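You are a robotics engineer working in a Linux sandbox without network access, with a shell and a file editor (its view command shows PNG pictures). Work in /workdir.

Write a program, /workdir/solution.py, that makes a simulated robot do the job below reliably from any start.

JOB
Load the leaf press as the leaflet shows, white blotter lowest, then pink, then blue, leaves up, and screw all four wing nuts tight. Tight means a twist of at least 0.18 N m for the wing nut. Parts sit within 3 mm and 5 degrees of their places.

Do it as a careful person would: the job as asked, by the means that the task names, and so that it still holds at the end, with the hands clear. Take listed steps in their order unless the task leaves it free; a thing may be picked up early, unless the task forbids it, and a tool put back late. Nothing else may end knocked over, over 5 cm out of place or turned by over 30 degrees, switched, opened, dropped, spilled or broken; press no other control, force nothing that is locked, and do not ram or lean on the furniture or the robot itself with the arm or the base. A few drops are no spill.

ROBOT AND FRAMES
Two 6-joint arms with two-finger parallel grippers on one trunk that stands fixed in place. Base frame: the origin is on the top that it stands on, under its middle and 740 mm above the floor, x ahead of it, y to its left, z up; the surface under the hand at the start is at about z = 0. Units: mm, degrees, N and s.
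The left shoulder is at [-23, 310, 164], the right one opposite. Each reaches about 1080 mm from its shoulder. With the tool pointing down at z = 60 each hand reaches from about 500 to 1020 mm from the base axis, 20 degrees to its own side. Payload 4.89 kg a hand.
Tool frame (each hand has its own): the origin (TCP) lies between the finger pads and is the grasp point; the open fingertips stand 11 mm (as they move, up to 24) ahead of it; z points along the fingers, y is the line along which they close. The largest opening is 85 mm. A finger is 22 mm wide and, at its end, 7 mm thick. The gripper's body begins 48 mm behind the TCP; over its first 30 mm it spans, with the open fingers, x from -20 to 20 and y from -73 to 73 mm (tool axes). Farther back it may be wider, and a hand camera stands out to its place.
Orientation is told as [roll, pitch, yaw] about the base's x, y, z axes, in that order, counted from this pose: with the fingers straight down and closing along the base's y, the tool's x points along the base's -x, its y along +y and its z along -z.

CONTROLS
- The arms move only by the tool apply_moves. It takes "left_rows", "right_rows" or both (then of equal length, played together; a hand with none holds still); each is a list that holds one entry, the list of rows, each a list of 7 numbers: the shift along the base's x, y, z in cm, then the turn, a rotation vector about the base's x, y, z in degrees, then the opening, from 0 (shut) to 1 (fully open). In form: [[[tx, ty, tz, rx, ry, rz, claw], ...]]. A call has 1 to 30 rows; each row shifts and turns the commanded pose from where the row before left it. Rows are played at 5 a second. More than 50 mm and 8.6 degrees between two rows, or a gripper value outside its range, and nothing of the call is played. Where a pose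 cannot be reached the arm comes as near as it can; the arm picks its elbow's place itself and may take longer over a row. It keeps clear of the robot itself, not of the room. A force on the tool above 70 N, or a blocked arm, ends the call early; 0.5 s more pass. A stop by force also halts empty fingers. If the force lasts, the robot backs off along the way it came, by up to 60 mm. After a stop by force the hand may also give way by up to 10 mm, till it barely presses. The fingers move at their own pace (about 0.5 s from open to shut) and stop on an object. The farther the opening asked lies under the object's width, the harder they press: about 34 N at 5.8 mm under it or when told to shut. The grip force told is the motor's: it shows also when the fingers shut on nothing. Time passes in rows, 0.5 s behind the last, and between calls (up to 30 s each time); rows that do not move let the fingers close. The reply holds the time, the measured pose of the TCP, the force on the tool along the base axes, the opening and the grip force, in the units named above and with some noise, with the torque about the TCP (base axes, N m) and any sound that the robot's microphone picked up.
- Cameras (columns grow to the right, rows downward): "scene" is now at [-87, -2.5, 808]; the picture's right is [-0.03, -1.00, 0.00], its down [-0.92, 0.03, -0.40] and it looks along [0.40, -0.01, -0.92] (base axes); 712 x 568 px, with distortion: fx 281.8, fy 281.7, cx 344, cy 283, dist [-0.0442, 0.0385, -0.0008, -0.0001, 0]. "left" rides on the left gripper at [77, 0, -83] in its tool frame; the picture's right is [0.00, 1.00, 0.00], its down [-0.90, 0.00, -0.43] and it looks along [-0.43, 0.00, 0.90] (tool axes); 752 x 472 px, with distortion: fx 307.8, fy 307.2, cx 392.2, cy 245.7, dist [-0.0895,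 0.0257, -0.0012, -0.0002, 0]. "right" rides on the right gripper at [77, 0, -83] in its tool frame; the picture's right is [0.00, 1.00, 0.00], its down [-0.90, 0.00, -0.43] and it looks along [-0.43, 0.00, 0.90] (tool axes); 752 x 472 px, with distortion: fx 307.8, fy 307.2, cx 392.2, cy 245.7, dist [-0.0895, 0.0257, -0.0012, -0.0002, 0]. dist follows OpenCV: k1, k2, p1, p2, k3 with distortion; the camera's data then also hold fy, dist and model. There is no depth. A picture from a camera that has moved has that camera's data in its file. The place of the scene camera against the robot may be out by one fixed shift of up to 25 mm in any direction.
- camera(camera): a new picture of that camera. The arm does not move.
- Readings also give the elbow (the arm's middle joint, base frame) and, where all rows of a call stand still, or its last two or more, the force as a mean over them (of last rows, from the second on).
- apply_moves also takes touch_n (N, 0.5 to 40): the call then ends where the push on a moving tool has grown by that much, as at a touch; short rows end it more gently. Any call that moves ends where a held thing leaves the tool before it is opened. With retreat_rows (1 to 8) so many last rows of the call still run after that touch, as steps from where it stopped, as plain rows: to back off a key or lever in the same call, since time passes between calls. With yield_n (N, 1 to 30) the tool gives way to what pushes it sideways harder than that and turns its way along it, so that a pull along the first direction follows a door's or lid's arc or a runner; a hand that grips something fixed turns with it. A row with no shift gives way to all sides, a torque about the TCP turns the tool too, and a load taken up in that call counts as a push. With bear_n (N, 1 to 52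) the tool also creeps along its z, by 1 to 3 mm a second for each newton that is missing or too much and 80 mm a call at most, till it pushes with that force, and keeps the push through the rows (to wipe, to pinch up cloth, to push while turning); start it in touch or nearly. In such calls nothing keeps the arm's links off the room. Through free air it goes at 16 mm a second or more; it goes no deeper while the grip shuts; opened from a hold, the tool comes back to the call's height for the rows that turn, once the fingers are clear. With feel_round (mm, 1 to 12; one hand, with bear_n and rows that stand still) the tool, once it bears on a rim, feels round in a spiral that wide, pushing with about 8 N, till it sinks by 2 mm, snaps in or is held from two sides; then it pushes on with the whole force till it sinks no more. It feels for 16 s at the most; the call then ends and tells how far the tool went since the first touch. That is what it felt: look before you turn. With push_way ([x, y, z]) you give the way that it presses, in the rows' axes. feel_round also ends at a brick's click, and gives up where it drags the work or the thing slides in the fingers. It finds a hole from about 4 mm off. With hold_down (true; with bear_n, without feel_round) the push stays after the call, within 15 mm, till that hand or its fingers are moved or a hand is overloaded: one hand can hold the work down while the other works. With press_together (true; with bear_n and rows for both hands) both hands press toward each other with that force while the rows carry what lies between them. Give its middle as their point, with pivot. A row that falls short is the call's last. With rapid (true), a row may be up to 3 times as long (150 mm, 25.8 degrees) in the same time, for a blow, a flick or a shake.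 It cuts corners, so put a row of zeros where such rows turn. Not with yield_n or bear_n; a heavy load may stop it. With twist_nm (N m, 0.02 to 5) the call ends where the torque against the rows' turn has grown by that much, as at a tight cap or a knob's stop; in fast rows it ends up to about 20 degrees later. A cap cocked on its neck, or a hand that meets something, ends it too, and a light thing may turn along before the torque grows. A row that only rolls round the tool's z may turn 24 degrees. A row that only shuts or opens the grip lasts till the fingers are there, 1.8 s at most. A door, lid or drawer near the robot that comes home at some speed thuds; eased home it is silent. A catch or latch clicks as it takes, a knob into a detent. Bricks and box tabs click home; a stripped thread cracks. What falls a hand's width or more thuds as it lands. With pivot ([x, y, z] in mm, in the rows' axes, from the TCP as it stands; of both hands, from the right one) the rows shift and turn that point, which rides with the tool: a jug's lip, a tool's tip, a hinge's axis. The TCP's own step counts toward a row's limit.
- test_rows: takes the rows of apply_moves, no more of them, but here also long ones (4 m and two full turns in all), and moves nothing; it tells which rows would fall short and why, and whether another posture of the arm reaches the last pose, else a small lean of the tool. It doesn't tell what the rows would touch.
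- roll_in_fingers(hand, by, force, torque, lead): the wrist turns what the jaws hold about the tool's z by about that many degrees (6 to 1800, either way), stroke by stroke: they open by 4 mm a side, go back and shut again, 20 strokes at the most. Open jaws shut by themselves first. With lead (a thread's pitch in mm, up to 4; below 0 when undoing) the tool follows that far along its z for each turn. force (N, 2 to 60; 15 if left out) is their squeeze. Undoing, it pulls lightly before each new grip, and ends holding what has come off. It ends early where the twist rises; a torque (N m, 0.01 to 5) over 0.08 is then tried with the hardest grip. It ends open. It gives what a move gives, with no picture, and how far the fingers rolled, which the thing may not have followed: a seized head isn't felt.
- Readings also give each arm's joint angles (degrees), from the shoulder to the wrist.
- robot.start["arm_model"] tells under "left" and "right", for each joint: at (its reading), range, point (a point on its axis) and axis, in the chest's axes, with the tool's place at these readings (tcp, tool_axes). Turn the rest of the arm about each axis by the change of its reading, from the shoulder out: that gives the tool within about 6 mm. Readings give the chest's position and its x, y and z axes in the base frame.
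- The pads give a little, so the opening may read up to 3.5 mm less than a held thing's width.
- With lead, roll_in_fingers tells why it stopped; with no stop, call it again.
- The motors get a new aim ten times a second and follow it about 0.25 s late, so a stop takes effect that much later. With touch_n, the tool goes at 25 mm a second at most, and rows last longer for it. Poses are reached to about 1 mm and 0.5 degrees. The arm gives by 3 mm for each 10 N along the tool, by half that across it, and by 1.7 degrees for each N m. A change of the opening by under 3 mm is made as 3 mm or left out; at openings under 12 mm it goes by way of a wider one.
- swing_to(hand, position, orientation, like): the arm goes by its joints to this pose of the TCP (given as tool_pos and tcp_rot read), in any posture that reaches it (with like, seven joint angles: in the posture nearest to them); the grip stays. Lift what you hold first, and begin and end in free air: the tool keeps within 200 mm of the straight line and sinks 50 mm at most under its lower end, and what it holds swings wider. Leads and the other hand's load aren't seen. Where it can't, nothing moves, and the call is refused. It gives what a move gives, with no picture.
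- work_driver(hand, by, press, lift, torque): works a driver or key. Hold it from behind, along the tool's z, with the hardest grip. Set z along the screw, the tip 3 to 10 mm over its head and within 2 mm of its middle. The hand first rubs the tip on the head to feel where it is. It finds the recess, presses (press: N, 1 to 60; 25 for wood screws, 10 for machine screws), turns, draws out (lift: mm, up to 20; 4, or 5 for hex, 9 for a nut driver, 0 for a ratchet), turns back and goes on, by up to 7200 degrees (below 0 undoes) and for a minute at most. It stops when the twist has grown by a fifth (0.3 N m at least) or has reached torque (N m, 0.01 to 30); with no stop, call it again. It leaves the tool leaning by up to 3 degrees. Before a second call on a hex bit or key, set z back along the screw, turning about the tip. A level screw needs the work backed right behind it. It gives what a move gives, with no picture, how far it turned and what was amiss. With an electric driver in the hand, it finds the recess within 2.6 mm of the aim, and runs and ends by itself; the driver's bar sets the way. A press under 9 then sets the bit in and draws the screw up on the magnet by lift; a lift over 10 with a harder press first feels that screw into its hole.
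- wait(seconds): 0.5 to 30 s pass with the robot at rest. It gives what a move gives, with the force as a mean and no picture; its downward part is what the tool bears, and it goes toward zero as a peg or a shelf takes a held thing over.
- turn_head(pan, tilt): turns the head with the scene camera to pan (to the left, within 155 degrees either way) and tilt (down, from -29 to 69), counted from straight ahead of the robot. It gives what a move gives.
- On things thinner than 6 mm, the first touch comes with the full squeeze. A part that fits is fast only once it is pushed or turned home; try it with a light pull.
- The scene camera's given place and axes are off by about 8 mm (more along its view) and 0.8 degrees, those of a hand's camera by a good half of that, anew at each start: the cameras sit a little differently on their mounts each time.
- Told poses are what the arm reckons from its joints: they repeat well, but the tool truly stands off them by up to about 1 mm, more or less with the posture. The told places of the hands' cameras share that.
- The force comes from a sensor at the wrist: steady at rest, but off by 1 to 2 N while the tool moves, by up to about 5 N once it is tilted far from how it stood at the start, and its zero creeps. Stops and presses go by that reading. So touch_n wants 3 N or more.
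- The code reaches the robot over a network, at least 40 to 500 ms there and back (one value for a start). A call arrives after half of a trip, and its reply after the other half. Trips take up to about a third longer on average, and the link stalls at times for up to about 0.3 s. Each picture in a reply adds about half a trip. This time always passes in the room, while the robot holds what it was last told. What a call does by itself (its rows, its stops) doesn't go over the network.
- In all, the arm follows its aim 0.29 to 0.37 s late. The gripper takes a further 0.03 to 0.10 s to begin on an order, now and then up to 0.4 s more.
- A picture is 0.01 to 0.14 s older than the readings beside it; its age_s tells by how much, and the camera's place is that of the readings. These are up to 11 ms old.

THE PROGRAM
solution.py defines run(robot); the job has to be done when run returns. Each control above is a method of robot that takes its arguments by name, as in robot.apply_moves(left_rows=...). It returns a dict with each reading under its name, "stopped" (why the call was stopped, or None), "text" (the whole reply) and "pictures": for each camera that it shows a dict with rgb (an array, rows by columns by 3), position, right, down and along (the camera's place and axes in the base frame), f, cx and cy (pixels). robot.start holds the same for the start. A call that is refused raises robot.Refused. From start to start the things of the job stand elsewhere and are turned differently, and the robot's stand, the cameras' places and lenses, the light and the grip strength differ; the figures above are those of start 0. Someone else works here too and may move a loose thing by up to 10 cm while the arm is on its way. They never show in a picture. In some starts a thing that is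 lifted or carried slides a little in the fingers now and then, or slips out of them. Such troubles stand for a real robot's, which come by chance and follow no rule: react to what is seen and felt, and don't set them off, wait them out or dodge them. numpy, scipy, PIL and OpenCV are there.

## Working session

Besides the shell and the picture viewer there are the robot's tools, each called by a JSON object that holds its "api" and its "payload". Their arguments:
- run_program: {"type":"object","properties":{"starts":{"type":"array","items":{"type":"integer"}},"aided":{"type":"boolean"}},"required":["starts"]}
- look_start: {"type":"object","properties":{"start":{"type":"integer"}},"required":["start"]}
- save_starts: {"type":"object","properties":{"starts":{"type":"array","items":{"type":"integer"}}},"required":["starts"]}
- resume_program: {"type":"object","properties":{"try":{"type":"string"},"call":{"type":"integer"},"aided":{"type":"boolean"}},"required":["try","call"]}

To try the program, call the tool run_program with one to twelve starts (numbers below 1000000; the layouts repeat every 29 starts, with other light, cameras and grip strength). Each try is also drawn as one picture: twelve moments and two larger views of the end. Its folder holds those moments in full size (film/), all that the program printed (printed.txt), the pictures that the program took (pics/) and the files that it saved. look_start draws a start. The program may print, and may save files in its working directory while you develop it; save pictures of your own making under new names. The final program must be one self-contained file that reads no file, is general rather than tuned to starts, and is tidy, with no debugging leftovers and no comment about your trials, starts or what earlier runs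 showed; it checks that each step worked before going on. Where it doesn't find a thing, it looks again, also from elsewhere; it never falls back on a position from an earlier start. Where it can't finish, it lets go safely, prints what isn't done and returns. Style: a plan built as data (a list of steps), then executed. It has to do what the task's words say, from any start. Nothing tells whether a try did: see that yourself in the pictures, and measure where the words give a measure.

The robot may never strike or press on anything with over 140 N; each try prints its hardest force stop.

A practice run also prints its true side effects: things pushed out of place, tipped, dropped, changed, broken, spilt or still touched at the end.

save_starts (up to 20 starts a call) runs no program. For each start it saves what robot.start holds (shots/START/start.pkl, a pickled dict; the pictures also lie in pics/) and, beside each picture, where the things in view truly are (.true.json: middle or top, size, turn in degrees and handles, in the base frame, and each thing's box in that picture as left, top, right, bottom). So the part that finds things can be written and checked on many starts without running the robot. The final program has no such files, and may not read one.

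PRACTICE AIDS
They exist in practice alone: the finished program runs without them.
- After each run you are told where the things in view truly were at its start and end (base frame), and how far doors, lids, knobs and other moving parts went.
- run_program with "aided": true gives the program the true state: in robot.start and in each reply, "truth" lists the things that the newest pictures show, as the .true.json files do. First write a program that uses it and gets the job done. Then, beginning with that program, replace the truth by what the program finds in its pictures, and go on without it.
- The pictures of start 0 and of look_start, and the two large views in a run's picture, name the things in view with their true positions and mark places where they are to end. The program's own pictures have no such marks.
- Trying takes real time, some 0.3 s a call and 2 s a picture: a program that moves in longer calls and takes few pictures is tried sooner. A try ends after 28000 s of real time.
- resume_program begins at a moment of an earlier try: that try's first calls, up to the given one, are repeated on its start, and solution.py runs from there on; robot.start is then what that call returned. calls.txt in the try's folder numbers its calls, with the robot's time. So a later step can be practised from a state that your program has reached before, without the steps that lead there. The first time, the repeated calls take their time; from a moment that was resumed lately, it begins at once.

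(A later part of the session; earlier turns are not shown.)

```bash
cd /workdir
sed -n '/^29[0-9] /,/^303 /p' runs/029_start2/log.txt | cut -c1-150 | head -12; echo; awk '($1>=93 && $1<=110) || ($1>=325 && $1<=345) || ($1>=455 && $1<=509) || ($1>=1033 && $1<=1042)' runs/029_start3/log.txt | cut -c1-150
```

```text
293 p84 seen 1 [186.9 -342. 7.6] yaw 87.2 tilt 2.1 q 0.95 s 1.00 c 0.98
295 p85 seen 2 [186. -342.9 5.6] yaw 87.7 tilt 0.5 q 0.94 s 1.00 c 0.98
297 p85 place the clamp batten at (50, 0): the left hand fell short
297 p85 move [186. -342.9 5.6] yaw 87.7 tilt 0.5 left 0 True True
299 p86 seen 1 [186.5 -342.3 6.3] yaw 87.4 tilt 1.5 q 0.98 s 1.00 c 0.98
301 p87 seen 2 [185.9 -343.1 5.2] yaw 87.7 tilt 0.4 q 0.94 s 1.00 c 0.98
303 p87 place the clamp batten at (50, 0): the left hand fell short

94 p29 seen 2 [292.9 475.1 28.7] yaw -0.8 tilt 1.5 q 0.76 s 1.00 c 0.72
99 p29 gripped 7.9 23.8 [0.2 0.4 0.1] [0.4 0.2 0.4]
102 p30 press [345.6 243. 6.4] yaw 86.6 tilt 0.0 q 0.95 s 0.59 c 0.99
102 p30 held [-0.4 -0.5 -0. 0.1 -0.2 -0.] 1.00 [0.2 -0.5 -0.9 0.1 0.2 -0.] 0.99
104 p31 held MOVED [0.3 0.1 -0. -0. -0.6 -0.] 0.62 [0.3 0.1 0.4 -0. -1.6 -0.] 0.75
104 p31 press [345.7 243.1 6.4] yaw 86.7 tilt 0.0 q 0.96 s 0.59 c 0.89
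106 p31 lined [-0.3 0.3 -0.5] [-0.1 0. 0.1]
108 p31 touch [0. 0.1 4.] [0.3 -0.2 1.]
108 p31 sunk 11.5 drop 0.0
325 p91 seen 2 [124.4 -55.5 5.7] yaw 97.3 tilt 1.6 q 0.82 s 1.00 c 0.95
329 p91 gripped 22.1 17.3 [0. 0. 0.] [-0. -0.3 0.7]
332 p92 press [345.7 242.9 6.2] yaw 86.6 tilt 0.1 q 0.99 s 0.49 c 0.91
332 p92 held [-1.3 -0.7 -0.6 -0. 1.1 -0.2] 0.82 [-0.2 -0.7 -2.4 -0. -0.2 -0.2] 0.85
334 p93 held [-0.4 0. -0.4 0. -0.6 0.1] 0.84 [0.5 0.1 -1.6 0. -1.4 0.] 0.86
334 p93 press [345.5 243. 6.3] yaw 86.6 tilt 0.1 q 0.97 s 0.49 c 0.93
334 p93 lined [0.3 -0.4 0.5] [0.1 0. -0.]
336 p93 touch [-0.1 0. 5.7] [0.1 0. 0.]
336 p93 sunk 26.2 drop 0.0
339 p94 press [345.3 242.6 6.3] yaw 86.6 tilt 0.0 q 0.95 s 0.49 c 0.93
339 p94 held [0.1 -0.4 -0.4 -0. -0.3 0.] 0.76 [0.9 -0.3 -1.8 -0. -1.3 0.1] 0.83
341 p95 held [0. 0.3 -0.3 0. -0.5 0.] 0.80 [0.7 0.3 -1.3 0. -1.1 -0.] 0.89
341 p95 press [345.4 242.7 6.5] yaw 86.6 tilt 0.0 q 0.94 s 0.49 c 0.93
341 p95 lined [-0.1 -0.4 0.1] [0. -0.3 -0.]
344 p96 held [0. 0.4 -0.1 0. -0.3 0.] 0.81 [0.6 0.5 -1. 0. -0.9 0.] 0.85
345 p96 touch [0.2 0.1 4.2] [0.2 -0.4 0.4]
345 p96 sunk 1.3 drop 0.0
455 p125 seen 2 [174.2 36.3 6.6] yaw -146.4 tilt 89.5 q 0.60 s 1.00 c 0.95
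458 p125 gripped 31.9 17.1 [-1. 1.9 -0.1] [0.2 0.2 -0.2]
462 p126 held [0.8 -0.7 0.1 -0.2 -2. -0.] 0.81 [1. -0.7 0.5 -0.2 -2.3 -0.1] 0.80
465 p126 touch [0.4 -0.5 2.1] [-2.6 4.1 3.9]
467 p126 move [226. 126. 9.1] yaw 120.0 tilt 0.0 left 0 False True
469 p127 seen 1 [225.1 126.8 9.4] yaw 121.6 tilt 5.4 q 0.80 s 1.00 c 0.97
471 p128 seen 2 [225.7 127.3 8.5] yaw 121.6 tilt 2.8 q 0.65 s 1.00 c 0.96
476 p128 gripped 31.9 16.2 [0.1 -0.4 -0.3] [-0.5 0.2 -0.1]
479 p129 press [345.9 243. 5.9] yaw 86.6 tilt 0.1 q 0.98 s 0.45 c 0.90
479 p129 held [-1.2 -0.4 0.1 -0.1 0.9 0.3] 0.69 [-1. -0.4 -0.3 -0.1 1.5 0.3] 0.69
481 p130 held [0. 0.1 0.1 -0.1 -0.4 0.2] 0.74 [-0.6 0.1 0.9 -0.1 -1.1 0.4] 0.80
481 p130 press [345.9 243.1 5.9] yaw 86.6 tilt 0.0 q 0.90 s 0.45 c 0.90
482 p130 lined [-0.2 0. 0.3] [-0. -0.1 -0.2]
484 p130 touch [-0.1 -0.1 3.] [-0.7 -0.5 -0.6]
484 p130 sunk 4.5 drop 0.0
487 p131 press [345.6 243.1 6.2] yaw 86.6 tilt 0.0 q 0.94 s 0.46 c 0.91
487 p131 held [-0. 0.2 0.2 0. 0.7 -0.] 0.72 [-0.7 0.2 1.1 -0. -0. -0.1] 0.74
489 p132 held [-0.5 0.2 0. -0.1 -0.5 0.] 0.70 [-0.5 0.2 0.1 -0.1 -1. 0.1] 0.74
489 p132 press [345.6 243.1 6.1] yaw 86.6 tilt 0.0 q 0.90 s 0.47 c 0.84
490 p132 lined [0. 0.2 -0.5] [-0.2 0.1 -0.1]
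492 p132 touch [0.4 -0.4 3.2] [-0.5 -0.5 0.4]
492 p132 sunk 4.7 drop 0.0
495 p133 press [346. 242.8 6.1] yaw 86.6 tilt 0.0 q 0.95 s 0.46 c 0.88
495 p133 held [-0.4 -0.3 0.1 -0. -0.1 0.3] 0.70 [-0.7 -0.2 0.5 -0. -0.6 0.2] 0.69
497 p134 held [0.3 0.2 0.2 0.1 -0.5 -0.1] 0.79 [-0.7 0.2 1.4 0.1 -1.7 -0.1] 0.86
497 p134 press [345.9 242.8 6.1] yaw 86.6 tilt 0.0 q 0.95 s 0.46 c 0.85
498 p134 lined [0.4 -0.2 0.6] [0. 0.1 0.2]
500 p134 touch [0.6 0. 3.8] [0. -0.3 0.3]
500 p134 sunk 5.3 drop 0.0
503 p135 press [345.7 242.9 5.9] yaw 86.6 tilt 0.0 q 0.96 s 0.46 c 0.88
503 p135 held [-0.3 0.2 0.1 0.1 0.3 -0.3] 0.72 [-0.7 0.2 0.7 0.1 -0.3 -0.3] 0.74
505 p136 held [0.6 0.1 0.2 0. 0.3 -0.1] 0.77 [-0.7 0.1 1.8 0. -1. -0.2] 0.78
505 p136 press [345.8 242.9 6.1] yaw 86.6 tilt 0.1 q 0.90 s 0.46 c 0.87
505 p136 lined [-0.3 -0.4 -0.2] [-0.1 0. -0.]
508 p137 held [0.9 -0.1 0.1 -0.1 -0.9 0.2] 0.77 [-0.2 -0.1 1.4 -0.1 -2.3 0.2] 0.74
509 p137 touch [-0.1 0.4 3.3] [0.1 0.2 0.8]
509 p137 sunk 0.3 drop 0.0
509 p137 nut bottom [48.9 34.3 63.3]
1034 p146 2017s saved s17
1034 p146 STEP 17 place the wing nut at (-50.0, -33.0)
1034 p146 move [90.8 37.6 7.6] yaw -95.4 tilt 98.4 right 58 False False
1038 p147 seen 1 [90.8 37.6 7.6] yaw -95.4 tilt 98.4 q 0.00 s 0.00 c 0.00
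1038 p147 place the wing nut at (-50.0, -33.0): the wing nut is not where it was
1040 p148 candidate wing nut 0.98 [91. 37.5 10.4] yaw -56.0 tilt 90.9
1040 p148 move [91. 37.5 10.4] yaw -56.0 tilt 90.9 right 50 False False
1042 p149 seen 1 [91.2 38.5 10.3] yaw -0.0 tilt 91.7 q 1.00 s 0.24 c 1.00
1042 p149 place the wing nut at (-50.0, -33.0): the wing nut is not where it was
```

```bash
cd /workdir; ls; ls src dev; wc -l src/*
```

```text
__pycache__
dev
pics
runs
shots
solution.py
src
start0
view
dev:
build.sh
cal.py
cal_left.pkl
cal_right.pkl
d8.pkl
e1.py
e2.py
e3.py
e4.py
e5.py
e6.py
fitcol.py
kin0.py
layouts.pkl
lg.sh
lib.py
mini.py
mk_truth.py
off.py
ov.py
ov2.py
plan_test.py
r1.py
r2.py
res.sh
sub.py
trace.py
tri.py
truth.pkl
viz.py
x1.py

src:
00_head.py
10_arm.py
20_motion.py
30_parts.py
40_vision.py
50_bench.py
55_planner.py
60_looking.py
70_skills.py
80_plan.py
  106 src/00_head.py
  190 src/10_arm.py
  200 src/20_motion.py
  162 src/30_parts.py
  341 src/40_vision.py
  136 src/50_bench.py
  152 src/55_planner.py
  220 src/60_looking.py
  226 src/70_skills.py
   46 src/80_plan.py
 1779 total
```

```bash
cd /workdir; cat src/00_head.py src/10_arm.py src/20_motion.py
```

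```text
"""Load the leaf press as the leaflet shows and screw its four wing nuts tight.

The job is the list PLAN at the end of this file.  Above it stand, in this order: geometry, the
arms' kinematics and clearance, motion, vision, and the skills that the plan's steps use.
Lengths are in mm and angles in degrees; a pose is a 4 x 4 matrix in the robot's base frame.
"""
import copy
import itertools
from collections import Counter
from dataclasses import dataclass, field, replace

import cv2
import numpy as np
from scipy import ndimage
from scipy.optimize import least_squares
from scipy.spatial.transform import Rotation


class Trouble(Exception):
    """Something did not work; the step may be tried again."""


# ---------------------------------------------------------------------------------- geometry

X, Y, Z = np.eye(3)
FINGERS_DOWN = np.diag([-1.0, 1.0, -1.0, 1.0])


def shift(x=0.0, y=0.0, z=0.0):
    pose = np.eye(4)
    pose[:3, 3] = x, y, z
    return pose


def turn(vector):
    """The pose that turns by a rotation vector."""
    pose = np.eye(4)
    pose[:3, :3] = Rotation.from_rotvec(vector, degrees=True).as_matrix()
    return pose


def nudge(step):
    """The pose of a shift (three numbers) and a rotation vector (three more)."""
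    return shift(*step[:3]) @ turn(step[3:6])


def flat(x, y, z, yaw):
    return shift(x, y, z) @ turn(Z * yaw)


def pointing(yaw, lean=0.0):
    """Tool axes that lean about the closing line; a lean over 0 has the camera on the upper side."""
    return turn(Z * yaw) @ turn(Y * lean) @ FINGERS_DOWN


def inverse(pose):
    return np.linalg.inv(pose)


def apply(pose, points):
    return np.asarray(points, float) @ pose[:3, :3].T + pose[:3, 3]


def between(start, end):
    """The shift and the rotation vector, in base axes, that lead from one pose to another."""
    spin = Rotation.from_matrix(end[:3, :3] @ start[:3, :3].T).as_rotvec(degrees=True)
    return end[:3, 3] - start[:3, 3], spin


def gap(start, end):
    """Distance and angle between two poses."""
    return tuple(np.linalg.norm(part) for part in between(start, end))


def yaw_of(pose):
    return np.degrees(np.arctan2(pose[1, 0], pose[0, 0]))


def tilt_of(pose):
    return np.degrees(np.arccos(np.clip(pose[2, 2], -1, 1)))


def wrap(angle, period=360.0):
    return (angle + period / 2) % period - period / 2


def unit(vectors):
    return vectors / np.maximum(np.linalg.norm(vectors, axis=-1, keepdims=True), 1e-9)


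def segment_distance(points, starts, ends):
    """Distances from points (..., n, 3) to segments (..., m, 3), as (..., n, m)."""
    along = (ends - starts)[..., None, :, :]
    offset = points[..., :, None, :] - starts[..., None, :, :]
    share = (offset * along).sum(-1) / np.maximum((along * along).sum(-1), 1e-9)
    return np.linalg.norm(offset - np.clip(share, 0, 1)[..., None] * along, axis=-1)


def box_distance(points, boxes):
    """Signed distance from points (..., 3) to the nearest of the boxes (middle pose, size)."""
    nearest = np.full(points.shape[:-1], 1e3)
    for middle, size in boxes:
        out = np.abs((points - middle[:3, 3]) @ middle[:3, :3]) - np.asarray(size) / 2
        nearest = np.minimum(nearest, np.linalg.norm(np.maximum(out, 0), axis=-1) + np.minimum(out.max(-1), 0))
    return nearest


# ------------------------------------------------------------------- kinematics and clearance

FULL_OPENING = 85.0
FINGER_WIDTH, FINGER_THICKNESS = 22.0, 7.5
CAMERA_BODY = (83.0, 0.0, -98.0)
GUARD = 25.0            # what the robot keeps free between its own links
TRAVEL_FLOOR = 78.0     # nothing on the table stands this high
MAST = [((0, 0, 0), (0, 0, 25), 45 + 12), ((60, 8, 94), (-70, 8, 94), 16), ((60, -8, 94), (-70, -8, 94), 16),
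        ((0, 0, 30), (0, 0, 90), 32), ((0, 0, 100), (-100, 0, 810), 18)]
LEAFLET_FOOT, LEAFLET_SLOPE, LEAFLET_TOP, BACK_WALL = 535.0, 0.45, 280.0, 715.0


def tip_reach(opening):
    """How far the fingertips stand ahead of the TCP; they swing on links of 57.5 mm."""
    return np.sqrt(57.5 ** 2 - (opening / 2 - 5.5) ** 2) - 33.0


def fingertips(opening):
    """Tool-frame points on the ends of the fingers."""
    return np.array([(x, sign * (opening / 2 + y), tip_reach(opening)) for sign in (-1, 1)
                     for x in np.linspace(-0.5, 0.5, 4) * FINGER_WIDTH for y in (0, FINGER_THICKNESS)])


def hand_balls(opening):
    """Balls (tool-frame middle, radius) that cover the gripper and its camera."""
    tip, side = tip_reach(opening), opening / 2
    balls = [((0, 0, z), 39) for z in (-200, -170, -140, -112)]
    balls += [((0, y, -68), 21) for y in (-52, -26, 0, 26, 52)]
    balls += [(CAMERA_BODY, 21), ((55, 0, -108), 12), ((-44, 0, -96), 19), ((-44, 0, -116), 19)]
    for sign, x in itertools.product((-1, 1), (-1, 1)):
        balls += [((7.2 * x, sign * (side + 3.8), tip - back), 3.8) for back in (3.8, 10, 17)]
        balls += [((5 * x, sign * (side + 7), tip - back), 7) for back in (19, 30, 41)]
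        balls += [((7 * x, sign * (side + 18), tip - 54), 13)]
    return np.array([middle for middle, _ in balls], float), np.array([radius for _, radius in balls], float)


class Arm:
    """One arm: its latest readings, its kinematics and the shape of its links.

    Joint vectors hold the six joints that move: pan, shoulder, elbow and three at the wrist.
    """
    MOVING = [0, 1, 3, 4, 5, 6]

    def __init__(self, name, start):
        model = start["arm_model"][name]
        point, axis = np.array(model["point"], float), np.array(model["axis"], float)
        self.name = name
        self.side = np.sign(axis[0, 2])
        self.root = point[0] + start["chest position"]
        self.limits = np.array(model["range"], float)[self.MOVING]
        across = self.side * axis[1]
        self.shoulder_out = (point[1] - point[0]) @ across
        self.wrist_out = (point[5] - point[0]) @ across
        self.upper, self.fore = (np.linalg.norm(np.cross(point[j] - point[i], across)) for i, j in ((1, 3), (3, 4)))
        self.knuckle = abs((point[6] - point[5]) @ axis[5])
        self.hand = abs((model["tcp"] - point[5]) @ axis[6])
        self.eye = np.eye(4)        # the camera's true pose in its told one
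        self.grey = None            # the table's tint in this camera
        self.calibrated = False
        self.read(start)
        self.asked = self.opening
        self.held = None
        self.parking = None

    def read(self, reply):
        def told(key):
            return np.array(reply[f"{self.name}_{key}"], float)
        self.pose = shift(*told("tool_pos")) @ FINGERS_DOWN
        self.pose[:3, :3] = Rotation.from_euler("xyz", told("tcp_rot"), degrees=True).as_matrix() @ self.pose[:3, :3]
        self.joints = told("joint angles")[self.MOVING]
        self.force, self.torque = told("wrist_force"), told("wrist_torque")
        self.opening, self.squeeze = float(told("grip_width")), float(told("grip_force"))

    def chain(self, joints):
        """Tool poses and link capsules (start, end, radius) for joint vectors (n, 6)."""
        pan, lift, elbow, pitch, swing, roll = np.radians(np.atleast_2d(joints)).T[..., None]
        ahead = np.cos(self.side * pan) * X + np.sin(self.side * pan) * Y
        out = self.side * np.cross(Z, ahead)

        def ray(angle):
            return np.sin(angle) * ahead + np.cos(angle) * Z
        root = self.root + 0 * ahead
        bend = root + self.upper * ray(lift)
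        wrist = bend + self.fore * ray(lift + elbow)
        knuckle = ray(lift + elbow - pitch + np.pi / 2)
        neck = wrist + self.wrist_out * out + self.knuckle * knuckle
        z = np.cos(swing) * out + np.sin(swing) * ray(lift + elbow - pitch + np.pi)
        x = -np.cos(roll) * knuckle - np.sin(self.side * roll) * np.cross(z, knuckle)
        poses = np.tile(np.eye(4), (len(z), 1, 1))
        poses[:, :3] = np.stack([x, np.cross(z, x), z, neck + self.hand * z], -1)
        shoulder = root + self.shoulder_out * out
        links = [(root * (1, 1, 0), root * (1, 1, 0) + 30 * Z, 75), (root - 100 * Z, root + 20 * Z, 60),
                 (root + 38 * out, root + 158 * out, 60), (shoulder, shoulder + 400 * ray(lift), 50),
                 (bend + 27 * out, bend + 147 * out, 55), (bend + 7 * out, wrist + 7 * out, 38),
                 (wrist - 13 * out, wrist + 127 * out, 48), (neck - 110 * knuckle, neck + 10 * knuckle, 46),
                 (neck - 20 * z, neck + 130 * z, 40)]
        return poses, links

    def solve(self, pose):
        """The joints that give a tool pose, in the elbow-up posture, or None."""
        x, z = pose[:3, 0], pose[:3, 2]
        neck = pose[:3, 3] - self.hand * z - self.root
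        radius = np.hypot(neck[0], neck[1])
        if radius < self.wrist_out + 10:
            return None
        bearing = np.arctan2(neck[1], neck[0]) - self.side * np.arcsin(self.wrist_out / radius)
        ahead = np.array([np.cos(bearing), np.sin(bearing), 0])
        swing = np.arccos(np.clip(self.side * (z[1] * ahead[0] - z[0] * ahead[1]), -1, 1))
        slope = np.arctan2(-z[2], z @ ahead)
        knuckle = np.sin(slope) * ahead + np.cos(slope) * Z
        wrist = neck - self.knuckle * knuckle
        joints = self.fold(self.side * bearing, wrist @ ahead, wrist[2], slope, swing,
                           self.side * np.arctan2(np.cross(x, knuckle) @ z, -x @ knuckle))
        joints[0] = wrap(joints[0])
        inside = np.all((joints > self.limits[:, 0] + 2) & (joints < self.limits[:, 1] - 2))
        return joints if inside and joints[2] > 10 and 12 < joints[4] < 168 else None

    def fold(self, pan, reach, height, slope, swing, roll):
        """Joints from the wrist's place in the arm's plane and the hand's angles (in radians)."""
        cosine = np.clip((reach ** 2 + height ** 2 - self.upper ** 2 - self.fore ** 2)
                         / (2 * self.upper * self.fore), -1, 1)
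        elbow = np.arccos(cosine)
        lift = np.arctan2(reach, height) - np.arctan2(self.fore * np.sin(elbow), self.upper + self.fore * cosine)
        return np.degrees(np.stack([pan, lift, elbow, lift + elbow + np.pi / 2 - slope, swing, roll], -1))

    def to_course(self, joints):
        """Coordinates in which a straight line is a level arc round the arm's foot."""
        pan, lift, elbow, pitch, swing, roll = np.radians(joints)
        slope = lift + elbow - pitch + np.pi / 2
        reach = self.upper * np.sin(lift) + self.fore * np.sin(lift + elbow)
        return np.array([pan, reach, self.chain(joints)[0][0, 2, 3], slope, swing, roll])

    def from_course(self, course):
        pan, reach, height, slope, swing, roll = np.transpose(course)
        height = height - self.root[2] + self.hand * np.sin(swing) * np.sin(slope) - self.knuckle * np.cos(slope)
        return self.fold(pan, reach, height, slope, swing, roll)

    def balls(self, joints, opening):
        """Balls that cover all that moves: middles (n, m, 3), radii, and the link of each."""
        poses, links = self.chain(joints)
        middles, radii, owners = [], [], []
        for index, count in ((2, 3), (3, 8), (4, 3), (5, 9), (6, 4), (7, 4), (8, 2)):
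            start, end, radius = links[index]
            for share in np.linspace(0, 1 if index < 8 else 0.3, count):
                middles.append(start + share * (end - start))
                radii.append(radius)
                owners.append(index)
        points, sizes = hand_balls(opening)
        hand = np.einsum("nij,mj->nmi", poses[:, :3, :3], points) + poses[:, None, :3, 3]
        return (np.concatenate([np.stack(middles, 1), hand], 1), np.concatenate([radii, sizes]),
                np.array(owners + [9] * len(sizes)), poses, links)

    def capsules(self, joints):
        """The whole arm at one joint vector as an obstacle: starts, ends, radii."""
        poses, links = self.chain(joints)
        parts = [(start[0], end[0], radius) for start, end, radius in links]
        parts += [(*apply(poses[0], ends), radius) for ends, radius in (
            ([(0, -55, -68), (0, 55, -68)], 22), ([(0, -50, -60), (0, -47, 5)], 14),
            ([(0, 50, -60), (0, 47, 5)], 14), ([(-45, 0, -105), CAMERA_BODY], 21))]
        return [np.array(column, float) for column in zip(*parts)]

    def clearance(self, joints, opening, other, boxes=(), load=None):
        """Free room, at each joint vector, towards the robot itself and towards the room.

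        other: the other arm's capsules, if it counts.  load: tool-frame points of what the hand holds.
        """
        middles, radii, owners, poses, links = self.balls(joints, opening)
        if load is not None:
            carried = np.einsum("nij,mj->nmi", poses[:, :3, :3], load) + poses[:, None, :3, 3]
            middles = np.concatenate([middles, carried], 1)
            radii = np.concatenate([radii, np.zeros(len(load))])
            owners = np.concatenate([owners, np.full(len(load), 9)])
        coarse = (radii > 3.9) | (radii == 0)
        outer = coarse & (owners >= 6)

        def room_to(chosen, starts, ends, sizes):
            return (segment_distance(middles[:, chosen], starts, ends) - sizes - radii[chosen, None]).min((1, 2))
        starts, ends = (np.stack([link[i] for link in links[:4]], 1) for i in (0, 1))
        own = np.minimum.reduce([
            room_to(outer, starts, ends, np.array([link[2] for link in links[:4]])) - GUARD,
            room_to(coarse, *other) - GUARD if other else np.full(len(poses), 1e3),
            room_to(coarse, *(np.array(column, float) for column in zip(*MAST))) - 5])
        behind = (LEAFLET_FOOT + LEAFLET_SLOPE * middles[..., 2] - middles[..., 0]) / np.hypot(1, LEAFLET_SLOPE)
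        before = np.minimum(np.maximum(behind, middles[..., 2] - LEAFLET_TOP), BACK_WALL - middles[..., 0])
        own = np.minimum(own, (before - radii).min(1))
        low = owners >= 5
        free = np.minimum(middles[:, low, 2], box_distance(middles[:, low], boxes)) - radii[low]
        return own, free, radii[low]


# ------------------------------------------------------------------------------------ motion

ROW_SHIFT, ROW_TURN, ROW_ROLL, CALL_ROWS = 42.0, 8.0, 22.0, 30
PARK_PANS = (100, 135, 165, 70)


class Slipped(Trouble):
    """What the hand held has left it."""


class OutOfReach(Trouble):
    """The arm cannot get to a pose."""


def straight(start, end, step=ROW_SHIFT, angle=ROW_TURN):
    """Poses from one pose (left out) to another."""
    move, spin = between(start, end)
    count = int(max(1, np.ceil(np.linalg.norm(move) / step), np.ceil(np.linalg.norm(spin) / angle)))
    poses = []
    for share in np.arange(1, count + 1) / count:
        pose = turn(spin * share) @ start
        pose[:3, 3] = start[:3, 3] + move * share
        poses.append(pose)
    return poses


def thinned(start, poses, step=ROW_SHIFT, angle=ROW_TURN):
    """The fewest of these closely spaced poses that keep each row within its limits."""
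    kept = [start]
    for pose, following in zip(poses, poses[1:]):
        distance, degrees = gap(kept[-1], following)
        if distance > step or degrees > angle:
            kept.append(pose)
    return kept[1:] + list(poses[-1:])


def rows_of(start, poses, opening):
    claw = float(np.clip(opening / FULL_OPENING, 0, 1))
    steps = [between(a, b) for a, b in zip([start] + poses, poses)]
    return [[*map(float, move / 10), *map(float, spin), claw] for move, spin in steps]


class Rig:
    """The robot: moves its arms along clear ways and takes its pictures."""

    def __init__(self, robot):
        self.robot = robot
        self.arms = [Arm(name, robot.start) for name in ("left", "right")]
        self.reply = robot.start

    def other(self, arm):
        return self.arms[arm is self.arms[0]]

    def note(self, reply):
        self.reply = reply
        for arm in self.arms:
            arm.read(reply)
        return reply["stopped"]

    def play(self, arm, poses, opening=None, rest=0, **options):
        """Play poses as rows, then rest for some; tells why the robot stopped early, or None."""
        arm.asked = arm.asked if opening is None else opening
        poses = list(poses) or [arm.pose]
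        rows = rows_of(arm.pose, poses + poses[-1:] * rest, arm.asked)
        for first in range(0, len(rows), CALL_ROWS):
            stopped = self.note(self.robot.apply_moves(
                **{arm.name + "_rows": [rows[first:first + CALL_ROWS]]}, **options))
            if stopped and 'as was asked' not in stopped: log('stopped:', stopped[:120], arm.opening, arm.squeeze)
            if arm.held and arm.opening < arm.held.width - 2.5:
                raise Slipped(f"the {arm.held.kind.name} slipped out of the {arm.name} hand")
            if stopped:
                return stopped
        return None

    def follow(self, arm, poses, opening=None, rest=1, **options):
        """Play poses that should meet nothing."""
        stopped = self.play(arm, poses, opening, rest, **options)
        distance, degrees = gap(arm.pose, poses[-1]) if poses else (0, 0)
        if stopped:
            raise Trouble(f"the {arm.name} hand was {stopped}")
        if distance > 3 or degrees > 2:
            raise OutOfReach(f"the {arm.name} hand fell short")

    # -- finding ways

    def lifted(self, arm, pose, opening, load=None):
        """The pose straight above from which the hand can travel over everything on the table."""
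        points, radii = hand_balls(opening)
        lowest = (apply(pose, points)[:, 2] - radii).min()
        if load is not None:
            lowest = min(lowest, apply(pose, load)[:, 2].min())
        return shift(z=max(0.0, TRAVEL_FLOOR + 4 - lowest)) @ pose

    def route(self, arm, start, end, opening, load=None, other=None):
        """Closely spaced poses from one joint vector to another, clear of robot and room, or None."""
        other = other or self.other(arm).capsules(self.other(arm).joints)

        def room(joints):
            own, free, _ = arm.clearance(joints, opening, other, load=load)
            return own, free.min(1) - TRAVEL_FLOOR
        own, free = room(np.array([start, end]))
        needed = np.minimum(own - 1, 12), np.minimum(free - 1, 0)
        first, last = arm.to_course(start), arm.to_course(end)
        scale = np.array([700, 1, 1, 320, 320, 300])

        def attempt(corners):
            line = np.concatenate([np.linspace(a, b, int(np.linalg.norm((b - a) * scale) / 8) + 2)[1:]
                                   for a, b in zip(corners, corners[1:])])
            joints = arm.from_course(line)
            if np.any(joints < arm.limits[:, 0] + 1) or np.any(joints > arm.limits[:, 1] - 1) or joints[:, 2].min() < 8:
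                return None
            spaced = np.arange(0, len(joints), 2)
            for have, (at_start, at_end) in zip(room(joints[spaced]), needed):
                if np.any(have < min(at_start, at_end)):
                    return None
            return list(arm.chain(joints)[0])

        def detours():
            yield []
            for more, rise in sorted(itertools.product((0, 60, -60, 130, -130, 220), (0, 60, 140, 260)),
                                     key=lambda pair: abs(pair[0]) + pair[1]):
                reach = min(first[1], last[1]) + more
                yield [np.array([c[0], reach, c[2] + rise, *c[3:]]) for c in (first, last)]
            chance = np.random.default_rng(0)
            for attempt_number in range(150):
                shares = np.sort(chance.uniform(0, 1, 1 + attempt_number % 2))
                yield [first + share * (last - first) + chance.normal(0, 1, 6) * (0.25, 110, 0, 0.3, 0.3, 0.6)
                       + (0, 30, chance.uniform(0, 280), 0, 0, 0) for share in shares]
        for vias in detours():
            poses = attempt([first, *vias, last])
            if poses:
                return poses
        return None

    def way(self, arm, start, end, opening, load=None, other=None):
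        """Up, over and down again: the three legs from one pose to another, or None."""
        above = [self.lifted(arm, pose, opening, load) for pose in (start, end)]
        joints = [arm.solve(pose) for pose in above]
        if start is arm.pose and gap(start, above[0])[0] < 1:
            joints[0] = arm.joints
        over = None if any(q is None for q in joints) else self.route(arm, *joints, opening, load, other)
        return over and [straight(start, above[0], 10), over, straight(above[1], end, 10)]

    def travel(self, arm, pose, opening=None, rest=2):
        """Take the hand to a pose by way of the travelling height, with the other arm out of the way."""
        opening = arm.asked if opening is None else opening
        self.make_room(arm, pose, opening)
        self.cross(arm, pose, opening, rest)

    def cross(self, arm, pose, opening, rest):
        load = None if arm.held is None else arm.held.outline()
        legs = self.way(arm, arm.pose, pose, max(opening, arm.opening), load)
        if not legs:
            raise OutOfReach(f"no clear way for the {arm.name} hand")
        poses = [arm.pose]
        for leg in legs:
            if any(gap(poses[-1], step)[0] > 0.5 or gap(poses[-1], step)[1] > 0.3 for step in leg):
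                poses += thinned(poses[-1], leg) + leg[-1:]
        self.follow(arm, poses[1:-1], opening, rest)

    def settle(self, arm, pose):
        """Mend what is left of a move.  The arm goes in steps of 1 mm and half a degree, so by whole steps."""
        for _ in range(3):
            move, spin = (size * np.rint(left / size) * (np.abs(left) > 0.62 * size)
                          for left, size in zip(between(arm.pose, pose), (1.0, 0.5)))
            if not move.any() and not spin.any():
                break
            goal = turn(spin) @ arm.pose
            goal[:3, 3] = arm.pose[:3, 3] + move
            self.follow(arm, straight(arm.pose, goal, 10, 4))

    # -- keeping the idle arm out of the way

    @staticmethod
    def parked(arm, pan):
        return arm.from_course([np.radians(-pan), 300.0, 300.0, np.pi / 2, np.pi / 2, 0.0])

    def best_parking(self, arm, joints, opening):
        """The other arm's parking angle that leaves room for these joints, and that room."""
        other = self.other(arm)
        pans = sorted(PARK_PANS, key=lambda pan: pan != other.parking)
        if np.linalg.norm(arm.chain(joints)[0][:, :2, 3] - other.root[:2], axis=1).min() > 520:
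            pans = pans[:1]
        rooms = [arm.clearance(joints, opening, other.capsules(self.parked(other, pan)))[0].min() for pan in pans]
        return next((pan, room) for pan, room in zip(pans, rooms) if room >= min(max(rooms), 25) - 3)

    def make_room(self, arm, pose, opening):
        joints = [arm.solve(place) for place in (pose, self.lifted(arm, pose, opening))]
        if any(q is None for q in joints):
            raise OutOfReach(f"out of the {arm.name} hand's reach")
        self.park(self.other(arm), self.best_parking(arm, np.array(joints), opening)[0])
        arm.parking = None

    def park(self, arm, pan=PARK_PANS[0]):
        if arm.parking != pan:
            joints = self.parked(arm, pan)
            joints[5] = np.clip(arm.joints[5], -60, 60)
            self.cross(arm, arm.chain(joints)[0][0], arm.asked, 0)
            arm.parking = pan
```

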